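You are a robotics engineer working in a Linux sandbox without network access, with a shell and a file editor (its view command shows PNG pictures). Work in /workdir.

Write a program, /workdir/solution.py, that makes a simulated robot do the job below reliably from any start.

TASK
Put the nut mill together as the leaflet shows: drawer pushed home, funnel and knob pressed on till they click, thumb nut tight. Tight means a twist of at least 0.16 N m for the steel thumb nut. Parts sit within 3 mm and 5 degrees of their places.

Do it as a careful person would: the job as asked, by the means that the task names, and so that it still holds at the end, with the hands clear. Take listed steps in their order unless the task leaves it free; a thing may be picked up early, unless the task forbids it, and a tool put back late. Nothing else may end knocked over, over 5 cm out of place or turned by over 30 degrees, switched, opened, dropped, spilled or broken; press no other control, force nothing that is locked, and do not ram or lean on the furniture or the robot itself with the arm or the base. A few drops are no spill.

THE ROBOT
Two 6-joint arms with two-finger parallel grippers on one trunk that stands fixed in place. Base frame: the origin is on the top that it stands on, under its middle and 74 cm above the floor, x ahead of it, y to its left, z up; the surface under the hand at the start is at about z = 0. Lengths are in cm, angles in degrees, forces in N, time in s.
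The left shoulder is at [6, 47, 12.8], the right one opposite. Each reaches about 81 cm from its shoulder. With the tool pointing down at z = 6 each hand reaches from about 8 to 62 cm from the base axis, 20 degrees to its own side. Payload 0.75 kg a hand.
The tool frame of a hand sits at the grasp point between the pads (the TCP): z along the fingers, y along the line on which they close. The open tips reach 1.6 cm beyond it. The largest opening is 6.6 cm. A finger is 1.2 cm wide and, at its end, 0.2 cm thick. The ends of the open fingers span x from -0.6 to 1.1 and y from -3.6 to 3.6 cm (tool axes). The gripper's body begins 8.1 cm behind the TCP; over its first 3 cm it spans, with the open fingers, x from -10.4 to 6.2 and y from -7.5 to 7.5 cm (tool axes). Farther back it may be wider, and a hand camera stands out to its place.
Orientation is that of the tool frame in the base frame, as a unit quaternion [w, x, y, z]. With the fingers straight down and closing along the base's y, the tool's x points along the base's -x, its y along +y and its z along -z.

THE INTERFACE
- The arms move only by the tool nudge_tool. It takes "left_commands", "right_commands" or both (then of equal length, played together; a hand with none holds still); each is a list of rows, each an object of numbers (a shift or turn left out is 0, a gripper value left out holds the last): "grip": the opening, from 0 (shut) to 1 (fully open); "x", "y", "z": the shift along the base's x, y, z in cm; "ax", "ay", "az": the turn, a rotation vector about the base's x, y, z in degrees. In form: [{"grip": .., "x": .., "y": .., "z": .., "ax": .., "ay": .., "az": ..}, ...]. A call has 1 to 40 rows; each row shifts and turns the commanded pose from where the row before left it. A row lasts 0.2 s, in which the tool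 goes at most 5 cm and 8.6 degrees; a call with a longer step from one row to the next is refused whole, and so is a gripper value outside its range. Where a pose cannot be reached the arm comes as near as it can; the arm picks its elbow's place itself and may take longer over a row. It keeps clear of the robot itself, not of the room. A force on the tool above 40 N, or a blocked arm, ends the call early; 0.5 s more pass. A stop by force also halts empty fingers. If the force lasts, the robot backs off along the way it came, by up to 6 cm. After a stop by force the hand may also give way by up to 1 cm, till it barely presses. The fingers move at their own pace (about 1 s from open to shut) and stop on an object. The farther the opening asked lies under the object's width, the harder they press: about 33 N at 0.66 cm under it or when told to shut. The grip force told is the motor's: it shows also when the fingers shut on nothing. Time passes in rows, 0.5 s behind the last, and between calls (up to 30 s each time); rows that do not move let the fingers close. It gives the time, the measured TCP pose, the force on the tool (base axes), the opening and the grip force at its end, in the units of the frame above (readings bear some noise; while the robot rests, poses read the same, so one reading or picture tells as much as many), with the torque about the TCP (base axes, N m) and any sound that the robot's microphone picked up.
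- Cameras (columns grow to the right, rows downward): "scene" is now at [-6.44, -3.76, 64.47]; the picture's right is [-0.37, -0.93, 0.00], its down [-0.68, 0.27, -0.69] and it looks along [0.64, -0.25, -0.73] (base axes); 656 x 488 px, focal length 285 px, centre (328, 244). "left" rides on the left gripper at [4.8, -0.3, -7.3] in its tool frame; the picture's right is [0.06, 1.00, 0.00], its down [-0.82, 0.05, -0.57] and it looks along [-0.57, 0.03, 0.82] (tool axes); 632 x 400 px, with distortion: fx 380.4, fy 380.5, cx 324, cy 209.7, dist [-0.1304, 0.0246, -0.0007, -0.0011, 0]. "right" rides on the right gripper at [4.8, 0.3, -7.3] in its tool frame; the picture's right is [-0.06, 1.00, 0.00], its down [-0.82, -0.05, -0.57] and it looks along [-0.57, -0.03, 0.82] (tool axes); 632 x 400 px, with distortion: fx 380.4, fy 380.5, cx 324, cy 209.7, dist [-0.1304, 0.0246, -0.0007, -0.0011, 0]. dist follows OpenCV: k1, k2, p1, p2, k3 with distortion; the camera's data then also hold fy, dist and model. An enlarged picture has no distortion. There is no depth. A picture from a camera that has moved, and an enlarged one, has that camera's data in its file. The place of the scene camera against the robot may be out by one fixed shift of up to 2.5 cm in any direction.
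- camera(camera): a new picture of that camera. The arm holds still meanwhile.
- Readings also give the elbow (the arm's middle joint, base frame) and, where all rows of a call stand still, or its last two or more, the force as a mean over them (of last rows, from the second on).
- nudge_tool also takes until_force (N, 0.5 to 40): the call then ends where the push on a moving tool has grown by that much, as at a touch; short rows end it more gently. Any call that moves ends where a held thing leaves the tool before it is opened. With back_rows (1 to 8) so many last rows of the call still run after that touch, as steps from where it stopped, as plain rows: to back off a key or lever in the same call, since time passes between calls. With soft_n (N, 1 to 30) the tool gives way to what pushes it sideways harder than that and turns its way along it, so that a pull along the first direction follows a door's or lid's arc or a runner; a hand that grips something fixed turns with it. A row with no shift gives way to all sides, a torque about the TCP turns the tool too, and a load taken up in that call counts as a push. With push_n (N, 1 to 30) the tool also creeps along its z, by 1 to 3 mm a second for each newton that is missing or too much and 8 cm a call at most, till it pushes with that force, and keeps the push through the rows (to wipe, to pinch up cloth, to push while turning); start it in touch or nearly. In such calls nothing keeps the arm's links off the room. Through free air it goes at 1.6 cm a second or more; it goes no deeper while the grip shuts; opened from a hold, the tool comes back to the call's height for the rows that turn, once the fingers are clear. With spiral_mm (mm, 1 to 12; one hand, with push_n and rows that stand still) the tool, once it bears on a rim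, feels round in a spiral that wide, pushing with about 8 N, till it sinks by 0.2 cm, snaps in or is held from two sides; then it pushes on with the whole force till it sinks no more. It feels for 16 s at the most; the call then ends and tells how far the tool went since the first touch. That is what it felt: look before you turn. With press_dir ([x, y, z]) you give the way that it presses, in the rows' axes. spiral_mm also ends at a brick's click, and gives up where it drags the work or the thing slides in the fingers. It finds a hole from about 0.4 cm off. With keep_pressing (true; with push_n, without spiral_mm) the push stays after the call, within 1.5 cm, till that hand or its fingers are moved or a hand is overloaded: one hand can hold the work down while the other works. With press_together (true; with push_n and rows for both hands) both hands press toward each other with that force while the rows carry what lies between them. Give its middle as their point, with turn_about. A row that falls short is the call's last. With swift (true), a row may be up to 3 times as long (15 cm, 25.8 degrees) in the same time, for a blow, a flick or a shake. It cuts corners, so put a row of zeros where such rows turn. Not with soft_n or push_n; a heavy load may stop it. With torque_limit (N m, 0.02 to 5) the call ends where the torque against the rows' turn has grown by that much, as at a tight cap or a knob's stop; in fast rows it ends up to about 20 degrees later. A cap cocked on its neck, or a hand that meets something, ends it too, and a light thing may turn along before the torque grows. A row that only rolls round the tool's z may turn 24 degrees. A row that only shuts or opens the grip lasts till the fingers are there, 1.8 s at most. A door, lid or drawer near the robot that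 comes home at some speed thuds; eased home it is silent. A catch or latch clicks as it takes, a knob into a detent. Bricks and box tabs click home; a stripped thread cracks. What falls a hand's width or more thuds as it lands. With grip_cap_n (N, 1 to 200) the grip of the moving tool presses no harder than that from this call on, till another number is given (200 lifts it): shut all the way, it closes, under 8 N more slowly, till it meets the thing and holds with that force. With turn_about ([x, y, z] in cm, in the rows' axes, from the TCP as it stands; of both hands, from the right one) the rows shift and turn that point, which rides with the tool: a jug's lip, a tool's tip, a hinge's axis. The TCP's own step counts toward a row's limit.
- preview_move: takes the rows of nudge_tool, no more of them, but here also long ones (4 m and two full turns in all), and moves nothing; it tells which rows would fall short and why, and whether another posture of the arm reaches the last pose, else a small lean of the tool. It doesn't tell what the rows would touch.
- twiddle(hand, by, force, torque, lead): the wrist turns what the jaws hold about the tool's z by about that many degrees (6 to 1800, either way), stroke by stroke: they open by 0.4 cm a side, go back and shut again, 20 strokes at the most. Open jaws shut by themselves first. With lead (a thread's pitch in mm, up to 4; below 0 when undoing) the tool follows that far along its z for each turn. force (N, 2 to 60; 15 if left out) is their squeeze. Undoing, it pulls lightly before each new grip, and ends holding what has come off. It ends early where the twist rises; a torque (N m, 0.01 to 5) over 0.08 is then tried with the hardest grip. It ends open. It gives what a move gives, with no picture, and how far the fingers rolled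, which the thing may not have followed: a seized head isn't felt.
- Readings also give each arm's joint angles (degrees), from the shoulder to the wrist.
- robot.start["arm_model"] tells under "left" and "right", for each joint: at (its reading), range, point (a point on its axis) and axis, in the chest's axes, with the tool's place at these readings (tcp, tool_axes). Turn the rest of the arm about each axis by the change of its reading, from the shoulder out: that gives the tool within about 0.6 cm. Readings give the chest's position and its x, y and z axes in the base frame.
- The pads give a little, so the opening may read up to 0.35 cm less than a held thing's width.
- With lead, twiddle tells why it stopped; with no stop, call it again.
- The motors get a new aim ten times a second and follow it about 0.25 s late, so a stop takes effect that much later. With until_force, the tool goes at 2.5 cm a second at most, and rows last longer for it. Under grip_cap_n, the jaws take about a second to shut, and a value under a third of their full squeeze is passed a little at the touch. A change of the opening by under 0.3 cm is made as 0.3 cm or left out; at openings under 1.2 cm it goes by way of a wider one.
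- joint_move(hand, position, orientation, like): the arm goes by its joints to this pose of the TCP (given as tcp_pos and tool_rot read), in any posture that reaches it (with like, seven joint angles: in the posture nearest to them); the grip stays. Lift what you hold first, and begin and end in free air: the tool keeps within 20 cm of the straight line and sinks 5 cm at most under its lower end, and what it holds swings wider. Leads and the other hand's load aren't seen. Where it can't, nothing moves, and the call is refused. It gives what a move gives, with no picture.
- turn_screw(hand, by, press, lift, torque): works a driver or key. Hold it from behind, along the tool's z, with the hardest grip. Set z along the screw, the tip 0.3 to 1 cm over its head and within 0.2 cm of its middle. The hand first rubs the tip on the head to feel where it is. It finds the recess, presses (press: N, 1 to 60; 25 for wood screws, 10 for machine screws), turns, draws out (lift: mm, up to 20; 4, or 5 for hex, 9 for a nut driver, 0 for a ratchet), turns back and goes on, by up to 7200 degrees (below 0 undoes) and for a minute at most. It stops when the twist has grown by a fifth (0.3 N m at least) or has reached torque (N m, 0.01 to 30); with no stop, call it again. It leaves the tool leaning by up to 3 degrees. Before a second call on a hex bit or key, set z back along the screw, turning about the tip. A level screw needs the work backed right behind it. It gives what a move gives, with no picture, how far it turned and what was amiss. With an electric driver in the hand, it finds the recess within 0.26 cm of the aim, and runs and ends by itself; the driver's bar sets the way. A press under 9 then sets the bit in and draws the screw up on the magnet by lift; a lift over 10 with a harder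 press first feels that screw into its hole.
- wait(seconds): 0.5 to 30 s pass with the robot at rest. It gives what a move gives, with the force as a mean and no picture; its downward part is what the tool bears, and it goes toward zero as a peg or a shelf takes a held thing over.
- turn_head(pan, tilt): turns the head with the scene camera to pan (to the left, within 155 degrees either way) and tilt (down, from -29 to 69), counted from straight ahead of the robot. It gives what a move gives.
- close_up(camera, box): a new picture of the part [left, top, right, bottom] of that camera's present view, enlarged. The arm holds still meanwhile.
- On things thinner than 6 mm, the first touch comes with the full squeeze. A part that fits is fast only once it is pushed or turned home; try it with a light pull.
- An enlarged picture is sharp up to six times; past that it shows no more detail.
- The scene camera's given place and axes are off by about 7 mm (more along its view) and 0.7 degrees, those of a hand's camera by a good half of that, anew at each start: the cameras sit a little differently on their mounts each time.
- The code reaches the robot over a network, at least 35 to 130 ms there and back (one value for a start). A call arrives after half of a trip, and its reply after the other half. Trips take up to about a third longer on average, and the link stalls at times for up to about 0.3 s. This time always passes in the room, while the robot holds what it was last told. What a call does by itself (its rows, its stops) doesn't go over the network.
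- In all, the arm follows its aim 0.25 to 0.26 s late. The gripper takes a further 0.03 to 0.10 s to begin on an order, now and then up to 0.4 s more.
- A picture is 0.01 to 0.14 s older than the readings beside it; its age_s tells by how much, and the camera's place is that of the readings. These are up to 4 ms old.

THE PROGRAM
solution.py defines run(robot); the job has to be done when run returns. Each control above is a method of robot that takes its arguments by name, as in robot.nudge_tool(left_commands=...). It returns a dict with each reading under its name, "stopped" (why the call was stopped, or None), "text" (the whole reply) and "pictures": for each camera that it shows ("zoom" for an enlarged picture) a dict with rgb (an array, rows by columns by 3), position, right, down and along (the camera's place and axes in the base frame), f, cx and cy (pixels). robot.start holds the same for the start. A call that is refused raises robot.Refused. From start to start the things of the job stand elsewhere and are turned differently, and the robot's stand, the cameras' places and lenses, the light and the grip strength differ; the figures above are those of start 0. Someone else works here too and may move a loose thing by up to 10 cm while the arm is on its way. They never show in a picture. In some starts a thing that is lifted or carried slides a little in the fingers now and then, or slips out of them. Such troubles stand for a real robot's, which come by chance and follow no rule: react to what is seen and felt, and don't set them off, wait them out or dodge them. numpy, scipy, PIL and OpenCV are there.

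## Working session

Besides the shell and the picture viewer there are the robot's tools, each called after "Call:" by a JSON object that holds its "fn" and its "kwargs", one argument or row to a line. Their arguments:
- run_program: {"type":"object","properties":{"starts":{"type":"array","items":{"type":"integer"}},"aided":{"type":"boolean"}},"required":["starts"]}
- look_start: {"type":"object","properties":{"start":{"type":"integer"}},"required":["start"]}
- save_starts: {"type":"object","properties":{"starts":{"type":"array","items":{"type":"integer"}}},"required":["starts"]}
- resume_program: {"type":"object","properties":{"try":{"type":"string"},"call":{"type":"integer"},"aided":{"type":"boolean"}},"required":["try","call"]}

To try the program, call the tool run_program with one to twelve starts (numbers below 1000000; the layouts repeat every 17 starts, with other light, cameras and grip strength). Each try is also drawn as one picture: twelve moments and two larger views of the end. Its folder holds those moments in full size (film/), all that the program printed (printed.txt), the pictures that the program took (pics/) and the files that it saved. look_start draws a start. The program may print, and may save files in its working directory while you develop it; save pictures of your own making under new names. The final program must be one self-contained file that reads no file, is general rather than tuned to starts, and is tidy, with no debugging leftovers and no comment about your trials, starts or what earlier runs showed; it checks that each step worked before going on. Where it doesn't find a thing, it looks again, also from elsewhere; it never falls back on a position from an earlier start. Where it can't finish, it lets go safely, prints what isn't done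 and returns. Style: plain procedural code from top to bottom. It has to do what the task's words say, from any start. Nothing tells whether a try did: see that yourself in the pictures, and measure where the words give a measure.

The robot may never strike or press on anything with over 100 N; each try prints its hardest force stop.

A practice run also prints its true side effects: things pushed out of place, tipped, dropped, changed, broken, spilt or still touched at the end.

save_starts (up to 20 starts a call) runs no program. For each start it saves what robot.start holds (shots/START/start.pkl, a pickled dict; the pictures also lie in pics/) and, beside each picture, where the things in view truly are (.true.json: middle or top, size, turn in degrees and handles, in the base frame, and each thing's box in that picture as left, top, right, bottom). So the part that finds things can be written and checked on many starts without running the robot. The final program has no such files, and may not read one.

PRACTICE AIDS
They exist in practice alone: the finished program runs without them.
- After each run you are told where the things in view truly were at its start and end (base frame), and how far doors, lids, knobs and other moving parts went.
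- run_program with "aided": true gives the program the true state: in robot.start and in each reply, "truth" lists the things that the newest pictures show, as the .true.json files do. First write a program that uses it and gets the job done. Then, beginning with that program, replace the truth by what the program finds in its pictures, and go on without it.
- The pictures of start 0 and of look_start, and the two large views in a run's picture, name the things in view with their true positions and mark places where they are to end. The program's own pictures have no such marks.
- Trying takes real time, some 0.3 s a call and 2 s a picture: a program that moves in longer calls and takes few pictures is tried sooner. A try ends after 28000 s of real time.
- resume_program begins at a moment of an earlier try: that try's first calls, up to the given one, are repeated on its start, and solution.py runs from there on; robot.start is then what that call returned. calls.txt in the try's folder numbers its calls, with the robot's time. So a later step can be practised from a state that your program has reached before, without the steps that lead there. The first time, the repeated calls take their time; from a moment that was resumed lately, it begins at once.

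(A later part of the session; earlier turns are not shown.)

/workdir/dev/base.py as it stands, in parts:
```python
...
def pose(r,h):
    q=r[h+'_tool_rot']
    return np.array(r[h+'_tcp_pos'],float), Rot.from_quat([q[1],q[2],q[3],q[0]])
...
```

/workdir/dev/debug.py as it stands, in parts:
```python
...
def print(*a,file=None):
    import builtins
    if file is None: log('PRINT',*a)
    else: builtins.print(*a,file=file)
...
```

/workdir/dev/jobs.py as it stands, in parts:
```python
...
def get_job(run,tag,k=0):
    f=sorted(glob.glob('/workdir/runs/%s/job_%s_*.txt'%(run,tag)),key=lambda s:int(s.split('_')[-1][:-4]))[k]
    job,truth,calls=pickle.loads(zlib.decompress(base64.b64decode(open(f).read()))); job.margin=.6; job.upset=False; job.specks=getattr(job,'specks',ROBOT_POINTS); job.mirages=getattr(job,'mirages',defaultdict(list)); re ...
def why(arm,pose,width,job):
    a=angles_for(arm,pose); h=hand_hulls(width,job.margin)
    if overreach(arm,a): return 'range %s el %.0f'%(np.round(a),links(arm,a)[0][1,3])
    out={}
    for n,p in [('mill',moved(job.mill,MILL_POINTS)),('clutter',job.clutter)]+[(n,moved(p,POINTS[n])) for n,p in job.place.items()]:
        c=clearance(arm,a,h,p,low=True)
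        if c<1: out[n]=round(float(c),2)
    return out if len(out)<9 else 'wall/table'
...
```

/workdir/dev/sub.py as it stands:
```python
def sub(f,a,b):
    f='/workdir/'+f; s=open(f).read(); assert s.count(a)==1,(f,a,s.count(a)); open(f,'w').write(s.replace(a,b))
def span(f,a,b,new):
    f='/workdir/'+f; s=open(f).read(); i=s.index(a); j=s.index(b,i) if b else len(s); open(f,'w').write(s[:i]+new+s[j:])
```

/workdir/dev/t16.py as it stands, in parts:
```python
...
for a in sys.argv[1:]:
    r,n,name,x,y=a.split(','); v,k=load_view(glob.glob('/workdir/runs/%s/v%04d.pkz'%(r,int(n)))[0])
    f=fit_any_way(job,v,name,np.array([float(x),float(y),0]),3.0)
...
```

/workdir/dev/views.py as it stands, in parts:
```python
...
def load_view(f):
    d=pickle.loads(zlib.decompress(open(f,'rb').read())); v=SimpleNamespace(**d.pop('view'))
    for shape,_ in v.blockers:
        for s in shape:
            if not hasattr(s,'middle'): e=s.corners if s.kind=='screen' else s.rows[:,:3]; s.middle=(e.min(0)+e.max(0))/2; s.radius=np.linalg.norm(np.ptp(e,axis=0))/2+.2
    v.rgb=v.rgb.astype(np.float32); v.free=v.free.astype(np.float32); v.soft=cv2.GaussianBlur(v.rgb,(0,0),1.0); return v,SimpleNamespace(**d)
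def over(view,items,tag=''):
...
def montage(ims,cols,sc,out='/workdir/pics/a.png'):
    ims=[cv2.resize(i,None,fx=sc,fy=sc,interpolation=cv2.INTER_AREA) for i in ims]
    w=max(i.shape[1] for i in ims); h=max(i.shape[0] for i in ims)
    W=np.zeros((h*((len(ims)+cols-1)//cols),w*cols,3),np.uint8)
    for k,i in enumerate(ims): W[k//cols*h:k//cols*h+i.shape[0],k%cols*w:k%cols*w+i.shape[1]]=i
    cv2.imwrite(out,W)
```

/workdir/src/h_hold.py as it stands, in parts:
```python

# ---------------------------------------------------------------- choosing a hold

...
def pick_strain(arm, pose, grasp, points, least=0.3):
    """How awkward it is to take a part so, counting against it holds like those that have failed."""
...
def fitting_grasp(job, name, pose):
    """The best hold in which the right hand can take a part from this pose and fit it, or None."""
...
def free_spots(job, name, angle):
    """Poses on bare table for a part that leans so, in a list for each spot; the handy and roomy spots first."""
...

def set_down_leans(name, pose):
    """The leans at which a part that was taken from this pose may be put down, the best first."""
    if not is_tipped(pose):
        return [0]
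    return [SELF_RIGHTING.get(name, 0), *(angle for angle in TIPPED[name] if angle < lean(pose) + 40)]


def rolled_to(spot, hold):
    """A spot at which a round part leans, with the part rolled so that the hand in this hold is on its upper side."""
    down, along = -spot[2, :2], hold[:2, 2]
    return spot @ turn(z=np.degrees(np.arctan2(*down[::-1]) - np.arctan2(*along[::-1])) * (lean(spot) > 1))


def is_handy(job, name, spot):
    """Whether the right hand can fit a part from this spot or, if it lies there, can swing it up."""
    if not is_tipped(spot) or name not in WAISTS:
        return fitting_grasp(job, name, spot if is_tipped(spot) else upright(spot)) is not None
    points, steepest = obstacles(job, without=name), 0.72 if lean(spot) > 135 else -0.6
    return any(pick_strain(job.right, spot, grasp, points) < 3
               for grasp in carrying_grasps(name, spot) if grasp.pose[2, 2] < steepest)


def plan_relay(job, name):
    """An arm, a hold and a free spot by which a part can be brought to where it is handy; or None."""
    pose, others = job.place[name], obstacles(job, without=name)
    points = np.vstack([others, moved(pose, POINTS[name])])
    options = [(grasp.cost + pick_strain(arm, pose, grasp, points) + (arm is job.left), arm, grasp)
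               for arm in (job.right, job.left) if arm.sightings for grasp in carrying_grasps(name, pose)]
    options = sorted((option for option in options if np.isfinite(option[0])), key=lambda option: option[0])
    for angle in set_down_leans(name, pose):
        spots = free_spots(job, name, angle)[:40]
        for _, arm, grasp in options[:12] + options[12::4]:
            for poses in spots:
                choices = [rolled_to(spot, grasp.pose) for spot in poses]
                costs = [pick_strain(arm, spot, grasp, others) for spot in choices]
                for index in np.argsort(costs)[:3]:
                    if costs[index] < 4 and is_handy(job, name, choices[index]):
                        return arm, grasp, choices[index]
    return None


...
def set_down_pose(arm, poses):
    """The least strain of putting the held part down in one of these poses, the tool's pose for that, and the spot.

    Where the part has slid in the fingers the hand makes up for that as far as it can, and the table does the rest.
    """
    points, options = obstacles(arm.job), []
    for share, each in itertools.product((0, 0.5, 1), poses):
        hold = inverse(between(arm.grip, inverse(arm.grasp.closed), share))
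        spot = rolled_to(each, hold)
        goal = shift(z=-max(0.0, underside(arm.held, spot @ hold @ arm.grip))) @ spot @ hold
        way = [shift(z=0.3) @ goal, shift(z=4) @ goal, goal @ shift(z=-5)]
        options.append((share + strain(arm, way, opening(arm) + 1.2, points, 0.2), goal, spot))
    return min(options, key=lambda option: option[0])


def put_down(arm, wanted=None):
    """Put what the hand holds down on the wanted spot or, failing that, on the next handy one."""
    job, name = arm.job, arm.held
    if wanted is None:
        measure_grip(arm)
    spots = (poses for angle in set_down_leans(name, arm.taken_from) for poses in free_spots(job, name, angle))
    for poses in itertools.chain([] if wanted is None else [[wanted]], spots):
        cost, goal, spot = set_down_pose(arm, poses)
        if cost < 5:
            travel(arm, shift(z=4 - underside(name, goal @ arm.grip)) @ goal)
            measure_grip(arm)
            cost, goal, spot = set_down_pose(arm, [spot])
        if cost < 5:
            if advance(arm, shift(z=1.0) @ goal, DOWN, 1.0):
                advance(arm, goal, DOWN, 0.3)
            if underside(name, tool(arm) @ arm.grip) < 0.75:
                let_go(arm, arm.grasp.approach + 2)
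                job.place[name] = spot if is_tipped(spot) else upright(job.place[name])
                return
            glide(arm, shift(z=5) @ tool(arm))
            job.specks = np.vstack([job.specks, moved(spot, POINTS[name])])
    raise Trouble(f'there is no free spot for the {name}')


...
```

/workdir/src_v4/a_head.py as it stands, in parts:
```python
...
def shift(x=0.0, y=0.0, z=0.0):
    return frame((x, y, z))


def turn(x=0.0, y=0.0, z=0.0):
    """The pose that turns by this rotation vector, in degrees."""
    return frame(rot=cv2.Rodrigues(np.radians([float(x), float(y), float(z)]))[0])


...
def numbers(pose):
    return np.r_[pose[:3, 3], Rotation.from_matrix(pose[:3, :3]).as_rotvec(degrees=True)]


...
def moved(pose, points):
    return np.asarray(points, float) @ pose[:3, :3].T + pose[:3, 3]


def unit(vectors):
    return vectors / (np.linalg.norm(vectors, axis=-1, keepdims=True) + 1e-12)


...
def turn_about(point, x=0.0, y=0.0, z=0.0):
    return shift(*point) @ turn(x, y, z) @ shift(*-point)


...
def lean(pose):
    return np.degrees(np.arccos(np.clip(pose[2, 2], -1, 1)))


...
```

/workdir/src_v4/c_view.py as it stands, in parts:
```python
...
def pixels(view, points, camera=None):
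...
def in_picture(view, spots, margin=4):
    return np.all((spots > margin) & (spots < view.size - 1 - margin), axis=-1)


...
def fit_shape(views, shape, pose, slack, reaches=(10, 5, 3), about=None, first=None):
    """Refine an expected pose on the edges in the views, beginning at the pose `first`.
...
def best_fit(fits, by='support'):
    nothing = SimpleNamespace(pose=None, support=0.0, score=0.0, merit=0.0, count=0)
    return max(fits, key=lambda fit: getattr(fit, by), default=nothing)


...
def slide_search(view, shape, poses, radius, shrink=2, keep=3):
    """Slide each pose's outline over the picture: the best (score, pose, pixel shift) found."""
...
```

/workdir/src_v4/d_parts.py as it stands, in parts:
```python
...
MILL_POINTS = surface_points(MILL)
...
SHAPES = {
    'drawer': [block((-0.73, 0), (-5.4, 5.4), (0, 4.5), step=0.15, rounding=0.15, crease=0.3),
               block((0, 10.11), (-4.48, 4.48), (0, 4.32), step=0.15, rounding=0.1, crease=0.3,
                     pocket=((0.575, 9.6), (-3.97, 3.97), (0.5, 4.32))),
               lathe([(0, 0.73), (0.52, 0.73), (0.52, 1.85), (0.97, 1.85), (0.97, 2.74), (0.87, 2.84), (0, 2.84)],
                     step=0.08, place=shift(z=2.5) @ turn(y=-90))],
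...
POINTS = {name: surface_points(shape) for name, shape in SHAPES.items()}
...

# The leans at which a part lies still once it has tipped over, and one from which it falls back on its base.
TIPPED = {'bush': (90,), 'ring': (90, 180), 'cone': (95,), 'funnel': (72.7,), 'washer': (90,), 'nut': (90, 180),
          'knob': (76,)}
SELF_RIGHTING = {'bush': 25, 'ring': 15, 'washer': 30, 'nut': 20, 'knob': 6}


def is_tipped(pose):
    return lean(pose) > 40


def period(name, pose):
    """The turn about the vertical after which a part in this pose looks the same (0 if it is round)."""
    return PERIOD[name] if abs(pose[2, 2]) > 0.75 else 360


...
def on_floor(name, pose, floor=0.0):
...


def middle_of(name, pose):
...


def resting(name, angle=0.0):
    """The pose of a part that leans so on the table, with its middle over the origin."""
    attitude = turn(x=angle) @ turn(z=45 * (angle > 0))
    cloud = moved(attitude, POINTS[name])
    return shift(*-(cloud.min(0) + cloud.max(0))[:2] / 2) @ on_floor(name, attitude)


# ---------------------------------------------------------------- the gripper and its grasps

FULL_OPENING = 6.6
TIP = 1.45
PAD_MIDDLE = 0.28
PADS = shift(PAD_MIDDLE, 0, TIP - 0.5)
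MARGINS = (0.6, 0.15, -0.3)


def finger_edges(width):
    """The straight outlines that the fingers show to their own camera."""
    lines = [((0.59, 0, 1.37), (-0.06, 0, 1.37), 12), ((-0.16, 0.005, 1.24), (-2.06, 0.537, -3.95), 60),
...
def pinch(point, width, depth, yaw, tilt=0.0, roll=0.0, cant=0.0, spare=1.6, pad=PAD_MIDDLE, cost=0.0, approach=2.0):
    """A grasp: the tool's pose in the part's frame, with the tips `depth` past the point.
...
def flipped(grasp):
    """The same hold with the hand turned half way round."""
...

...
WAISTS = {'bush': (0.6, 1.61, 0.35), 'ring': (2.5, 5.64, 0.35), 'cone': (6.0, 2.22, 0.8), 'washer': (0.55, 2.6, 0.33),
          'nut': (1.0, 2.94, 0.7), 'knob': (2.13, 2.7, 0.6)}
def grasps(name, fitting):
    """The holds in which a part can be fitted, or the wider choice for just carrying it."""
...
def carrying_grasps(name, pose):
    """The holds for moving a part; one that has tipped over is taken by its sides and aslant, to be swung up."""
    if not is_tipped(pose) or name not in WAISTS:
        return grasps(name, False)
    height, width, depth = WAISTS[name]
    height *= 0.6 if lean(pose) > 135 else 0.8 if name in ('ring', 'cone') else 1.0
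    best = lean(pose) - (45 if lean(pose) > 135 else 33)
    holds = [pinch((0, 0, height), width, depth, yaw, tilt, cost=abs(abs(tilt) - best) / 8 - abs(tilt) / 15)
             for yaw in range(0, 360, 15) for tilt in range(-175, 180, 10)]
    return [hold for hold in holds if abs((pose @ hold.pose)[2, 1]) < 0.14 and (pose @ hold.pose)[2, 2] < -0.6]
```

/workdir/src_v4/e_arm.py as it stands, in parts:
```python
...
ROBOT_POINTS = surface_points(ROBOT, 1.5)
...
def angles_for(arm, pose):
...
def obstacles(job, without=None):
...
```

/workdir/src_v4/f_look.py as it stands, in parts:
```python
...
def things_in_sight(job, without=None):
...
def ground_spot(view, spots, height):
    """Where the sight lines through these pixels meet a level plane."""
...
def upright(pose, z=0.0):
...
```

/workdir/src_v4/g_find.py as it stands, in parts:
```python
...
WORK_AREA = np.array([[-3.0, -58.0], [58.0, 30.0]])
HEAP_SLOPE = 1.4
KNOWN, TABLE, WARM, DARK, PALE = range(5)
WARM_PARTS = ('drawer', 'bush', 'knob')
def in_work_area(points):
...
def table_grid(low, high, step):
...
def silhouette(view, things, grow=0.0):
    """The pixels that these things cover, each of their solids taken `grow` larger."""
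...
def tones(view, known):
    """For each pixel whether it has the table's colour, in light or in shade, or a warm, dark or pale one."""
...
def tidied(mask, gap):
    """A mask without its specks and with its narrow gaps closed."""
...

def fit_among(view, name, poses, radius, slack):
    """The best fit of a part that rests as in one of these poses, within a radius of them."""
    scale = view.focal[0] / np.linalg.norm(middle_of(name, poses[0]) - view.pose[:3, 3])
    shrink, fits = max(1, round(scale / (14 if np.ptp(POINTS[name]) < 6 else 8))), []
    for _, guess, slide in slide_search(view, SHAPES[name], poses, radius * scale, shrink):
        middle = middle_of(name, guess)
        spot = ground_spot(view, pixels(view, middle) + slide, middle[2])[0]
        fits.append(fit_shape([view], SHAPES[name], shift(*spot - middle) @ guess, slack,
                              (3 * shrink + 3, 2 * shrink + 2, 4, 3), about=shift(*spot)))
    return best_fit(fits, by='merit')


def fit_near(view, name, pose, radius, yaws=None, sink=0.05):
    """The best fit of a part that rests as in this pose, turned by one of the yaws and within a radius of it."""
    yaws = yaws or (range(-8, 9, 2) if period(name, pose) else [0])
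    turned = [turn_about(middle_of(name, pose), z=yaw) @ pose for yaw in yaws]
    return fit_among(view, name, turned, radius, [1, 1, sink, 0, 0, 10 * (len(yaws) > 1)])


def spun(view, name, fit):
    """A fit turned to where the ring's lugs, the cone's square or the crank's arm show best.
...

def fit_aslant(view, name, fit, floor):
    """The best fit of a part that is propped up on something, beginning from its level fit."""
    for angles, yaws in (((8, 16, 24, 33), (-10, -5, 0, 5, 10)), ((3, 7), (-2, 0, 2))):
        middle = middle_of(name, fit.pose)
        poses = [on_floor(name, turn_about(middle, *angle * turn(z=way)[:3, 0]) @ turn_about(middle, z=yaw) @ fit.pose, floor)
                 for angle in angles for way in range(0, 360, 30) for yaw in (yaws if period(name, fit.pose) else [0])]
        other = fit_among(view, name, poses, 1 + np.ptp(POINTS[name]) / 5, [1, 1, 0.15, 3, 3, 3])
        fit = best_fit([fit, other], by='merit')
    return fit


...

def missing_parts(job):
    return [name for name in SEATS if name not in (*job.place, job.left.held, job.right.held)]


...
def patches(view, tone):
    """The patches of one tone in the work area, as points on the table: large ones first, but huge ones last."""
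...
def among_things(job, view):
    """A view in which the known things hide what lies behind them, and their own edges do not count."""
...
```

View /workdir/pics/a.png

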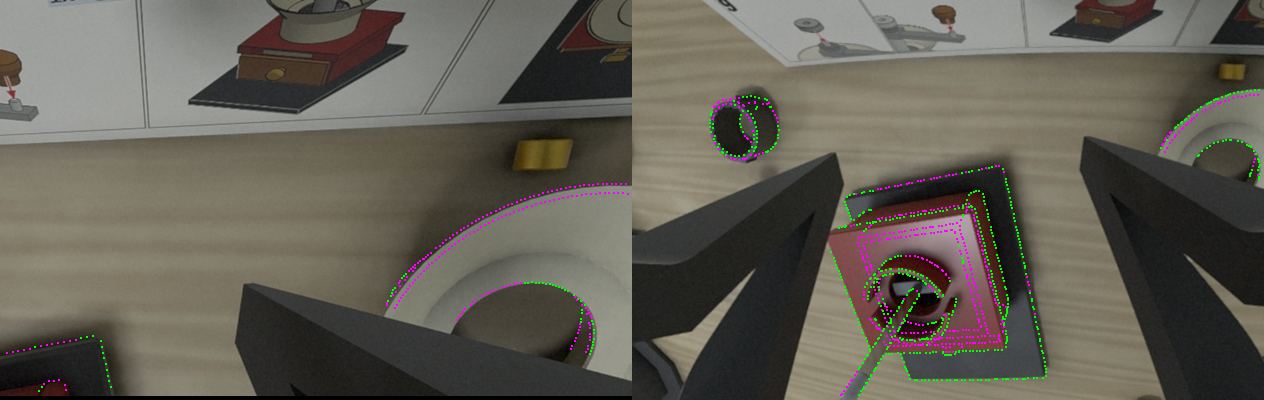

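```bash
cd /workdir && awk -F'[][]' '$2>=517 && $2<=870' runs/041_start61/log.txt | grep -E "relay|take|fit_near|grip|MOVED|PRINT|OFF" | cut -c1-150 | head -90
```

```text
[517] PRINT EXP lies nut true [ 25.9 -28.1   0.8] tilt 180 | est (array([ 25.7, -28. ,   0.8]), 180)
[517] relay nut right 15.00 -6.00 -15 margin 0.6
[517] take right nut cost 1.25 [  21.   -3.  149.   62.   39. -122.]
[520] fit_near nut 0.68 466 0.10 -0.14 0.08 0.00 o 78
[530] grip nut w 2.89 0.7 476 -0.03 0.00 -0.07 -0.13 0.55 0.02 o 79
[532] grip nut w 2.89 0.68 492 0.02 -0.00 -0.01 -0.10 0.15 0.01 o 80
[541] relay nut right 15.00 -6.00 -15 margin 0.6
[541] take right nut cost 0.0 [  60.   37.   88.   39.   84. -136.]
[544] fit_near nut 0.74 445 0.33 -0.15 -0.03 0.00 o 81
[553] grip nut w 2.89 0.73 419 -0.14 -0.01 0.26 -0.00 0.45 -0.01 o 82
[555] grip nut w 2.89 0.71 424 -0.01 0.01 0.02 -0.19 -0.02 0.04 o 83
[563] relay nut right 15.00 -6.00 -15 margin 0.6
[563] take right nut cost 0.0 [  60.   37.   88.   39.   84. -136.]
[566] fit_near nut 0.73 412 0.27 -0.07 -0.01 0.00 o 84
[577] grip nut w 2.89 0.72 421 -0.11 -0.02 0.23 0.54 0.38 -0.14 o 85
[579] grip nut w 2.89 0.72 431 -0.01 0.02 0.03 -0.34 0.07 0.07 o 86
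[587] relay nut right 15.00 -6.00 -15 margin 0.6
[587] take right nut cost 0.0 [  60.   37.   88.   39.   84. -136.]
[590] fit_near nut 0.74 407 0.21 0.03 -0.00 0.00 o 87
[600] grip nut w 2.89 0.7 433 -0.10 -0.02 0.23 0.04 0.21 -0.03 o 88
[602] grip nut w 2.89 0.7 440 0.01 0.00 -0.00 -0.27 0.15 0.07 o 89
[610] PRINT Trying again: the nut is out of reach.
[620] relay nut right 15.00 -6.00 -15 margin 0.6
[620] take right nut cost 0.0 [  60.   37.   88.   39.   84. -136.]
[624] fit_near nut 0.74 428 0.10 -0.04 -0.02 0.00 o 95
[633] grip nut w 2.89 0.71 422 -0.10 -0.02 0.25 0.16 0.40 -0.05 o 96
[635] grip nut w 2.89 0.7 437 -0.01 0.02 0.02 -0.32 0.10 0.08 o 97
[643] relay nut right 15.00 -6.00 -15 margin 0.6
[643] take right nut cost 0.0 [  60.   37.   88.   39.   84. -136.]
[646] fit_near nut 0.75 407 0.18 0.01 0.01 0.00 o 98
[655] grip nut w 2.89 0.67 453 -0.03 0.00 0.08 0.13 -0.90 -0.03 o 99
[657] grip nut w 2.89 0.72 424 -0.10 -0.01 0.14 -0.18 1.43 0.04 o 100
[666] relay nut right 15.00 -6.00 -15 margin 0.6
[666] take right nut cost 0.0 [  60.   37.   88.   39.   84. -136.]
[669] fit_near nut 0.76 414 0.28 -0.05 0.00 0.00 o 101
[679] grip nut w 2.89 0.7 448 -0.05 0.00 0.13 0.11 -0.87 -0.02 o 102
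[681] grip nut w 2.89 0.74 428 -0.11 0.01 0.15 -0.21 1.33 0.06 o 103
[689] relay nut right 15.00 -6.00 -15 margin 0.6
[689] take right nut cost 0.0 [  60.   37.   88.   39.   84. -136.]
[692] fit_near nut 0.74 415 0.27 -0.03 -0.01 0.00 o 104
[702] grip nut w 2.89 0.71 441 -0.05 0.00 0.15 0.31 -0.80 -0.07 o 105
[704] grip nut w 2.89 0.7 417 -0.10 -0.00 0.13 -0.03 1.46 0.00 o 106
[712] PRINT Trying again: the nut is out of reach.
[722] relay nut right 15.00 -6.00 135 margin 0.6
[722] take right nut cost 0.0 [ 96.  19. 122. -70.  44. 122.]
[725] fit_near nut 0.53 438 -0.35 0.25 0.08 0.00 o 112
[737] grip nut w 2.89 0.73 456 -0.10 -0.01 0.07 0.01 0.30 -0.05 o 113
[740] grip nut w 2.85 0.75 440 -0.01 0.03 0.03 -0.13 -0.38 0.04 o 114
[747] relay nut right 15.00 -6.00 135 margin 0.6
[747] take right nut cost 0.0 [  60.   37.   88.   39.   84. -136.]
[750] fit_near nut 0.77 427 -0.22 -0.01 -0.01 0.00 o 115
[757] PRINT Trying again: the right arm was stopped: stopped in row 5 (right hand): the held thing left the tool; the commanded pose is now the measur
[769] relay nut right 15.00 -6.00 -45 margin 0.6
[769] take right nut cost 0.0 [ 97.  18. 123. -70.  44. 122.]
[772] fit_near nut 0.65 419 0.02 0.28 -0.03 0.00 o 121
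[780] grip nut w 2.81 0.73 409 -0.12 -0.00 0.20 0.17 0.50 -0.04 o 122
[782] grip nut w 2.81 0.73 413 -0.00 0.00 0.01 -0.09 0.08 0.02 o 123
[791] relay nut right 15.00 -6.00 -45 margin 0.6
[791] take right nut cost 0.0 [ 96.  18. 123. -70.  44. 122.]
[794] fit_near nut 0.73 410 -0.02 0.36 -0.03 0.00 o 124
[805] grip nut w 2.81 0.75 403 -0.15 -0.01 0.28 0.21 0.15 -0.06 o 125
[807] grip nut w 2.81 0.73 419 -0.00 0.01 0.01 -0.28 0.15 0.06 o 126
[816] relay nut right 15.00 -6.00 -45 margin 0.6
[816] take right nut cost 0.0 [ 96.  18. 123. -70.  44. 122.]
[819] fit_near nut 0.6 407 -0.07 0.12 0.03 0.00 o 127
[829] grip nut w 2.81 0.72 432 -0.12 -0.02 0.12 0.77 -0.62 -0.28 o 128
[831] grip nut w 2.81 0.69 429 0.01 0.00 0.02 -0.31 0.85 0.08 o 129
[839] relay nut right 15.00 -6.00 -45 margin 0.6
[839] take right nut cost 0.0 [ 96.  19. 122. -70.  44. 122.]
[842] fit_near nut 0.69 407 -0.14 0.27 -0.04 0.00 o 130
[855] grip nut w 2.81 0.74 408 -0.16 0.00 0.27 0.20 0.16 -0.05 o 131
[857] grip nut w 2.81 0.74 409 -0.00 0.00 0.01 0.00 0.04 -0.00 o 132
[866] PRINT Trying again: the nut is out of reach.
```

```bash
cd /workdir && ls runs/041_start61/job_nut* && cat > dev/t29.py <<'E'
exec(open('/workdir/dev/jobs.py').read())
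job=get_job('041_start61','nut',2); name='nut'; pose=job.place[name]; print(numbers(pose),lean(pose))
others=obstacles(job,without=name); points=np.vstack([others,moved(pose,POINTS[name])])
options=[(g.cost+pick_strain(arm,pose,g,points)+(arm is job.left),arm,g) for arm in (job.right,job.left) for g in carrying_grasps(name,pose)]
options=sorted((o for o in options if np.isfinite(o[0])),key=lambda o:o[0])
print(len(options))
for c,arm,g in options[:20]: print(round(c,2),arm.hand,'gz',g.pose[:3,2],'world',(pose@g.pose)[:3,2],angles_for(arm,pose@g.pose).round())
for angle in set_down_leans(name,pose):
    spots=free_spots(job,name,angle); print(angle,len(spots))
    for c,arm,g in options[:6]:
        best=min(((pick_strain(arm,rolled_to(s,g.pose),g,others),i) for i,ps in enumerate(spots[:40]) for s in ps))
        print('  ',arm.hand,best, why(arm,rolled_to(spots[0][0],g.pose)@g.pose,g.opening,job))
r=plan_relay(job,name); print(r[0].hand,r[1].pose[:3,2],lean(r[2]))
E
OMP_NUM_THREADS=1 python3 dev/t29.py
```

```text
runs/041_start61/job_nut_1046.txt
runs/041_start61/job_nut_1170.txt
runs/041_start61/job_nut_1275.txt
runs/041_start61/job_nut_492.txt
runs/041_start61/job_nut_517.txt
runs/041_start61/job_nut_620.txt
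runs/041_start61/job_nut_722.txt
runs/041_start61/job_nut_769.txt
runs/041_start61/job_nut_876.txt
runs/041_start61/job_nut_980.txt
[  15.     -6.      1.6  -178.52   23.01   -0.  ] 180.0
282
2.14 right gz [-0.68  0.18  0.71] world [-0.71 -0.   -0.71] [  60.   37.   88.   39.   84. -136.]
2.15 right gz [ 0.5  -0.5   0.71] world [ 0.61  0.36 -0.71] [ 96.  18. 123. -71.  44. 122.]
2.4 right gz [-0.55  0.15  0.82] world [-0.57 -0.   -0.82] [63. 33. 91. 32. 77. 48.]
2.43 right gz [-0.5   0.29  0.82] world [-0.55 -0.15 -0.82] [65. 37. 83. 27. 86. 40.]
2.52 right gz [-0.61  0.35  0.71] world [-0.68 -0.19 -0.71] [  63.   42.   78.   32.   94. -142.]
2.56 right gz [-0.41  0.41  0.82] world [-0.5  -0.29 -0.82] [68. 41. 76. 21. 93. 31.]
2.66 right gz [ 0.35 -0.61  0.71] world [ 0.5   0.5  -0.71] [ 92.  14. 130. -87.  32. 123.]
2.68 right gz [0.41 0.41 0.82] world [ 0.29 -0.5  -0.82] [ 87.  42.  74. -18.  95. -31.]
2.75 left gz [-0.35  0.61  0.71] world [-0.5  -0.5  -0.71] [-66.  36.  92. -59.  48. 105.]
2.82 left gz [-0.5   0.5   0.71] world [-0.61 -0.36 -0.71] [-65.  41.  81. -52.  62. 108.]
2.85 right gz [ 0.5  -0.29  0.82] world [ 0.55  0.15 -0.82] [ 94.  21. 113. -47.  51. -70.]
2.89 right gz [-0.29  0.5   0.82] world [-0.4  -0.41 -0.82] [71. 44. 70. 15. 99. 22.]
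2.9 right gz [ 0.41 -0.41  0.82] world [ 0.5   0.29 -0.82] [ 92.  17. 120. -53.  40. -77.]
2.91 left gz [-0.18  0.68  0.71] world [-0.35 -0.61 -0.71] [-69.  31. 101. -68.  34. 101.]
3.02 right gz [-0.41 -0.41  0.82] world [-0.29  0.5  -0.82] [  64.   16.  121.   56.   36. -101.]
3.09 right gz [0.29 0.5  0.82] world [ 0.15 -0.55 -0.82] [ 84.  45.  68. -12. 101. -21.]
3.09 left gz [-0.61  0.35  0.71] world [-0.68 -0.19 -0.71] [-65.  48.  67. -47.  77. 112.]
3.1 right gz [ 0.41 -0.41  0.82] world [ 0.5   0.29 -0.82] [ 92.  17. 119. -53.  40. 102.]
3.13 right gz [ 0.5  -0.29  0.82] world [ 0.55  0.15 -0.82] [ 93.  21. 112. -46.  51. 109.]
3.26 right gz [-0.55  0.15  0.82] world [-0.57 -0.   -0.82] [  63.   32.   91.   33.   77. -132.]
20 182
   right (inf, 0) range [ 82.  89.  29. -69. 173. -68.] el -17
   right (inf, 0) range [ 82.  89.  29. -69. 173. -68.] el -17
   right (inf, 0) range [  81.   92.   29. -121.  172.   61.] el -18
   right (inf, 0) range [  81.   92.   29. -121.  172.   61.] el -18
   right (inf, 0) range [ 82.  89.  29. -69. 173. -68.] el -17
   right (inf, 0) range [  81.   92.   29. -121.  172.   61.] el -18
90 193
   right (inf, 0) wall/table
   right (inf, 0) wall/table
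   right (inf, 0) range [ 81.  64.  40.  -9. 132. 167.] el -18
   right (inf, 0) range [ 81.  64.  40.  -9. 132. 167.] el -18
   right (inf, 0) wall/table
   right (inf, 0) range [ 81.  64.  40.  -9. 132. 167.] el -18
180 182
   right (np.float64(1.173928151637051), 31) range [  71.   11.  136.  128.   18. -143.] el -36
   right (np.float64(1.173928151637051), 31) range [  71.   11.  136.  128.   18. -143.] el -36
   right (np.float64(0.16468887976780952), 34) range [ 73.  11. 130.  62.  12. 104.] el -36
   right (np.float64(0.16468887976780955), 34) range [ 73.  11. 130.  62.  12. 104.] el -36
   right (np.float64(1.173928151637051), 31) range [  71.   11.  136.  128.   18. -143.] el -36
   right (np.float64(0.1646888797678098), 34) range [ 73.  11. 130.  62.  12. 104.] el -36
right [-0.68  0.18  0.71] 180.0
```

```bash
cd /workdir && python3 - <<'E'
exec(open('dev/sub.py').read())
span('src/d_parts.py','# The leans at which a part lies still','def is_tipped','''# The leans at which a part lies still once it has tipped over, and one from which it falls back on its base.
TIPPED = {'drawer': (), 'bush': (90,), 'ring': (90, 180), 'cone': (95,), 'funnel': (72.7,), 'crank': (90, -90),
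          'washer': (90,), 'nut': (90, 180), 'knob': (76, 180)}
SELF_RIGHTING = {'drawer': 0, 'bush': 25, 'ring': 15, 'cone': 0, 'funnel': 0, 'crank': 50,
                 'washer': 30, 'nut': 20, 'knob': 6}
FALLS_ON_ITS_SIDE = 103


''')
sub('src/d_parts.py','''    return lean(pose) > 40

''','''    return lean(pose) > 55


def is_upside_down(pose):
    return lean(pose) > 135

''')
span('src/d_parts.py','def resting(name, angle=0.0):','# ------','''def resting(name, angle=0.0):
    """The pose of a part that leans so on the table, with its middle over the origin."""
    if name == 'crank':
        attitude = turn(y=4.2 * abs(angle) / 90) @ turn(x=angle)
    else:
        attitude = turn(x=angle) @ turn(z=45 * (angle > 0))
    cloud = moved(attitude, POINTS[name])
    return shift(*-(cloud.min(0) + cloud.max(0))[:2] / 2) @ on_floor(name, attitude)


def settled(name, pose):
    """The pose in which a part comes to rest on the table when it is let go like this."""
    angle = min(np.abs(TIPPED[name]), key=lambda each: abs(each - lean(pose))) if is_tipped(pose) else 0
    axis = unit(np.cross((0, 0, 1), pose[:3, 2]))
    return on_floor(name, turn_about(middle_of(name, pose), *(angle - lean(pose)) * axis) @ pose)


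''')
span('src/d_parts.py','''    if not is_tipped(pose) or name not in WAISTS:
        return grasps(name, False)''','''    holds = [pinch((0, 0, height), width, depth, yaw, tilt, cost=abs(abs(tilt)''','''    if name == 'crank' and is_tipped(pose):
        holds = [pinch((along, 0, 0.5), 0.99, 0.1, 0, tilt, roll=-90 * np.sign(pose[2, 1]), cost=along - 3.4)
                 for along in (3.4, 4.8) for tilt in (0, -15, 15)]
        return holds + [flipped(hold) for hold in holds]
    if not is_tipped(pose) or name not in WAISTS:
        return grasps(name, False)
    height, width, depth = WAISTS[name]
    if is_upside_down(pose):
        height, best = height - (1.0 if name == 'ring' else 0.4), lean(pose) - 40
    else:
        height, best = height * (0.8 if name in ('ring', 'cone') else 1.0), lean(pose) - 33
''')
span('src/h_hold.py','def set_down_leans(name, pose):','def plan_relay','''def set_down_leans(name, pose):
    """The leans at which a part that was taken from this pose may be put down, the best first."""
    if not is_tipped(pose):
        return [0]
    if name == 'crank':
        return [np.sign(pose[2, 1]) * SELF_RIGHTING[name]]
    return [SELF_RIGHTING[name], TIPPED[name][0]] + [FALLS_ON_ITS_SIDE, 180] * is_upside_down(pose)


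def rolled_to(name, spot, hold):
    """A spot at which a round part leans, with the part rolled so that the hand in this hold is on its upper side."""
    if name == 'crank' or not 1 < lean(spot) < 179:
        return spot
    down, along = -spot[2, :2], hold[:2, 2]
    return spot @ turn(z=np.degrees(np.arctan2(*down[::-1]) - np.arctan2(*along[::-1])))


def is_handy(job, name, pose):
    """Whether the right hand can fit a part from this pose or, if it has tipped over, can swing it up."""
    if not is_tipped(pose) or name not in WAISTS:
        return fitting_grasp(job, name, pose) is not None
    points, steepest = obstacles(job, without=name), 0.72 if is_upside_down(pose) else -0.6
    return any(pick_strain(job.right, pose, grasp, points) < 3
               for grasp in carrying_grasps(name, pose) if grasp.pose[2, 2] < steepest)


''')
sub('src/h_hold.py','rolled_to(spot, grasp.pose)','rolled_to(name, spot, grasp.pose)')
sub('src/h_hold.py','is_handy(job, name, choices[index])','is_handy(job, name, settled(name, choices[index]))')
sub('src/h_hold.py','spot = rolled_to(each, hold)','spot = rolled_to(arm.held, each, hold)')
sub('src/h_hold.py','job.place[name] = spot if is_tipped(spot) else upright(job.place[name])','job.place[name] = settled(name, spot)')
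sub('src/d_parts.py','''    return lean(pose) > 135
''','''    return bool(lean(pose) > 135)
''')
E
grep -n "is_tipped\|lean(" src/*.py | grep -v "^src/d_parts" | cut -c1-170
```

```text
src/a_head.py:74:def lean(pose):
src/g_find.py:92:        pose = fit.pose if is_tipped(fit.pose) else best.pose
src/h_hold.py:104:    if not is_tipped(pose):
src/h_hold.py:113:    if name == 'crank' or not 1 < lean(spot) < 179:
src/h_hold.py:121:    if not is_tipped(pose) or name not in WAISTS:
```

```bash
cd /workdir && python3 - <<'E'
exec(open('dev/sub.py').read())
sub('src/h_hold.py','job.place[name] = settled(name, spot)','job.place[name] = settled(name, job.place[name])')
sub('src/g_find.py','KNOWN, TABLE, WARM, DARK, PALE = range(5)','KNOWN, TABLE, WARM, DARK, PALE = range(5)')
span('src/g_find.py','def fit_among(view, name, poses, radius, slack):','def fit_near(','''def slid_poses(view, name, poses, radius):
    """The best places for a part that rests as in one of these poses, within a radius of them: (score, pose, blur)."""
    scale = view.focal[0] / np.linalg.norm(middle_of(name, poses[0]) - view.pose[:3, 3])
    shrink, found = max(1, round(scale / (14 if np.ptp(POINTS[name]) < 6 else 8))), []
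    for score, pose, slide in slide_search(view, SHAPES[name], poses, radius * scale, shrink):
        middle = middle_of(name, pose)
        spot = ground_spot(view, pixels(view, middle) + slide, middle[2])[0]
        found.append((score, shift(*spot - middle) @ pose, shrink))
    return found


def fit_among(view, name, poses, radius, slack):
    """The best fit of a part that rests as in one of these poses, within a radius of them."""
    return best_fit((fit_shape([view], SHAPES[name], pose, slack, (3 * blur + 3, 2 * blur + 2, 4, 3),
                               about=shift(*middle_of(name, pose)))
                     for _, pose, blur in slid_poses(view, name, poses, radius)), by='merit')


''')
span('src/g_find.py','def fit_aslant(view, name, fit, floor):','def missing_parts','''def is_beside_something(job, name, pose, gap):
    others = np.vstack([moved(at, POINTS[other]) for other, at in job.place.items() if other != name]
                       + [moved(job.mill, MILL_POINTS), ROBOT_POINTS])
    return KDTree(moved(pose, POINTS[name])).query(others, distance_upper_bound=gap)[0].min() < gap


def fit_aslant(view, name, fit, floor):
    """The best fit of a part that is propped up on something, beginning from its level fit."""
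    for angles, yaws in (((8, 16, 24, 33), (-10, -5, 0, 5, 10)), ((3, 7), (-2, 0, 2))):
        middle = middle_of(name, fit.pose)
        swings = [turn_about(middle, *angle * turn(z=way)[:3, 0]) @ turn_about(middle, z=yaw) for angle in angles
                  for way in range(0, 360, 30) for yaw in (yaws if period(name, fit.pose) else [0])]
        poses = [on_floor(name, swing @ fit.pose, floor) for swing in swings]
        other = fit_among(view, name, poses, 1 + np.ptp(POINTS[name]) / 5, [1, 1, 0.15, 3, 3, 3])
        fit = best_fit([fit, other], by='merit')
    return spun(view, name, fit)


def ways_to_rest(job, name, spot):
    """The poses in which a part may rest on a spot, and the yaws to try each at; after a mishap it may have tipped."""
    poses = [shift(*spot) @ resting(name, angle) for angle in (0, *TIPPED[name] * job.upset)]
    return [(pose, range(0, period(name, pose) or 1, 5 if np.ptp(POINTS[name]) > 10 else 10)) for pose in poses]


def fit_any_way(job, view, name, spot, radius):
    """The best fit of a part that rests near a spot, in whichever way."""
    fits = []
    for pose, yaws in ways_to_rest(job, name, spot):
        fit = fit_near(view, name, pose, radius, yaws)
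        if fit.support > 0.35:
            fit = spun(view, name, best_fit([fit, fit_near(view, name, fit.pose, 1.0, sink=0.15)], by='merit'))
            if job.upset and fit.support < 0.85 and is_beside_something(job, name, fit.pose, 2.5):
                other = fit_aslant(view, name, fit, spot[2])
                if (other.support > max(0.7, fit.support + 0.1) and other.merit > 1.25 * fit.merit
                        and is_beside_something(job, name, other.pose, 1.5)):
                    fit = other
            fit.merit *= 0.85 if is_tipped(pose) else 1.0
            fits.append(fit)
    return best_fit(fits, by='merit')


''')
E
cat > dev/t30.py <<'E'
exec(open('/workdir/dev/jobs.py').read())
import os
def sweep(job,view,name):
    found=[]
    for spot in table_grid(WORK_AREA[0]+4,WORK_AREA[1],10.0).reshape(-1,3):
        if in_picture(view,pixels(view,spot),-20):
            for pose,yaws in ways_to_rest(job,name,spot):
                found+=slid_poses(view,name,[turn_about(spot,z=y)@pose for y in yaws[::2]],7)
    return sorted(found,key=lambda i:-i[0])
name=sys.argv[2]
for d in sorted(glob.glob('/workdir/runs/'+sys.argv[1]+'*')):
    for f in sorted(glob.glob(d+'/v*.pkz')):
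        v,k=load_view(f)
        if k.kind=='wide': break
    job=get_job(os.path.basename(d),'drawer'); 
    if name not in job.place: continue
    true=job.place.pop(name); job.fitted=[]
    t=time.time()
    tone=tones(v,silhouette(v,v.blockers+things_in_sight(job),.35)|(v.free<1))
    sight=among_things(job,v)
    _,labels,stats,_=cv2.connectedComponentsWithStats(tidied(tone>TABLE,5))
    big=(stats[labels,cv2.CC_STAT_AREA]>8000)&(labels>0)
    sight.free=sight.free*(cv2.dilate(big.astype(np.uint8),np.ones((5,5)))==0)
    r=sweep(job,sight,name)
    out=[];seen=[]
    for s,p,_ in r:
        if in_work_area(p[:3,3]) and all(np.linalg.norm(p[:2,3]-q)>2 for q in seen):
            seen.append(p[:2,3]); out.append('%.2f%s(%.0f,%.0f)'%(s,'*' if np.linalg.norm((p-true)[:2,3])<1.5 else '',*p[:2,3]))
    print(os.path.basename(d),'%.1fs'%(time.time()-t),' '.join(out[:5]),flush=True)
E
export OMP_NUM_THREADS=1 OPENBLAS_NUM_THREADS=1; python3 dev/t30.py 04 cone
```

```text
040_start48 3.2s 0.34(27,21) 0.33*(41,12) 0.29(26,24) 0.18(35,27) 0.15(0,-0)
040_start49 3.2s 0.34*(38,11) 0.32(-2,-50) 0.31(27,23) 0.30(28,21) 0.29(-3,-3)
040_start50 3.2s 0.30(26,24) 0.27*(44,-3) 0.25(30,24) 0.23(7,-55) 0.18(26,22)
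040_start51 3.1s 0.42*(38,15) 0.30(32,20) 0.28(27,23) 0.27(-2,-2) 0.20(28,21)
040_start52 3.1s 0.35*(14,-11) 0.32(27,21) 0.30(27,24) 0.18(-2,-50) 0.17(6,-54)
040_start53 3.0s 0.34*(45,18) 0.31(26,22) 0.26(-3,-50) 0.25(-2,-4) 0.15(-1,2)
040_start54 3.0s 0.37(32,24) 0.36*(36,11) 0.25(27,22) 0.24(-2,3) 0.19(3,2)
040_start55 3.0s 0.40*(43,13) 0.33(27,21) 0.29(27,24) 0.21(35,27) 0.17(31,-6)
040_start56 3.1s 0.35*(35,11) 0.33(26,23) 0.27(27,21) 0.25(6,-54) 0.25(-1,-4)
040_start57 3.2s 0.37*(30,11) 0.29(22,22) 0.26(-2,-50) 0.25(25,24) 0.17(31,-10)
040_start58 3.0s 0.41*(43,10) 0.30(27,24) 0.21(6,-53) 0.19(27,21) 0.16(35,27)
040_start59 3.0s 0.36*(30,9) 0.34(24,21) 0.33(26,24) 0.22(-3,-3) 0.20(21,21)
041_start60 3.0s 0.36*(42,10) 0.36(44,27) 0.29(-3,-2) 0.28(33,28) 0.22(27,17)
041_start61 3.0s 0.45*(38,-5) 0.33(28,21) 0.22(32,21) 0.20(-3,-3) 0.20(-0,-4)
041_start62 2.9s 0.33(27,23) 0.22*(39,9) 0.22(6,-54) 0.18(26,20) 0.16(36,27)
041_start63 3.0s 0.35*(43,18) 0.31(27,21) 0.15(1,2) 0.13(36,-10) 0.13(35,27)
041_start64 3.2s 0.36*(26,9) 0.33(27,23) 0.30(-2,-50) 0.26(31,20) 0.24(-1,-5)
041_start65 3.2s 0.34(27,22) 0.34(31,24) 0.32*(41,12) 0.27(-2,-49) 0.20(35,27)
041_start66 3.2s 0.33(27,24) 0.31*(38,12) 0.28(-2,-50) 0.23(7,-54) 0.23(2,-3)Traceback (most recent call last):
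  File "/workdir/dev/t30.py", line 15, in <module>
    job=get_job(os.path.basename(d),'drawer');
  File "<string>", line 4, in get_job
IndexError: list index out of range
```

```bash
cd /workdir && cat > dev/t31.py <<'E'
exec(open('/workdir/dev/jobs.py').read())
ims=[]
for a in sys.argv[2:]:
    v,k=load_view('/workdir/runs/%s/v%04d.pkz'%(sys.argv[1],int(a)))
    job=SimpleNamespace(place=k.place,mill=k.mill)
    tone=tones(v,silhouette(v,v.blockers+things_in_sight(job),.35)|(v.free<1))
    ims+=[over(v,[],a),np.array([[60,60,60],[0,160,0],[0,100,255],[255,0,0],[255,255,255]],np.uint8)[tone]]
    for s,p,e in patches(v,tone): print(a,s,p.mean(0),len(p)*e)
montage(ims,2,.8)
E
python3 dev/t31.py 041_start62 273 310
```

```text
273 4 [ 54.53 -11.75  -0.  ] 163.97228202252901
273 3 [ 50.5  -31.22  -0.  ] 16.48822489671276
273 2 [ 54.65 -32.86  -0.  ] 1.676514330538833
310 3 [ 54.92 -31.45   0.  ] 14.09848969420784
310 2 [ 56.44 -21.82   0.  ] 3.109304918795064
310 4 [ 57.23 -31.11   0.  ] 2.9485547719043854
310 3 [ 51.95 -33.1   -0.  ] 1.6945884940348752
310 2 [ 55.77 -32.82  -0.  ] 0.6332416613333833
310 2 [ 55.76 -29.49   0.  ] 0.5244297044950018
310 2 [ 51.75 -32.04   0.  ] 0.41395363073529207
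310 4 [ 54.91 -30.93   0.  ] 79.32089240475696
```

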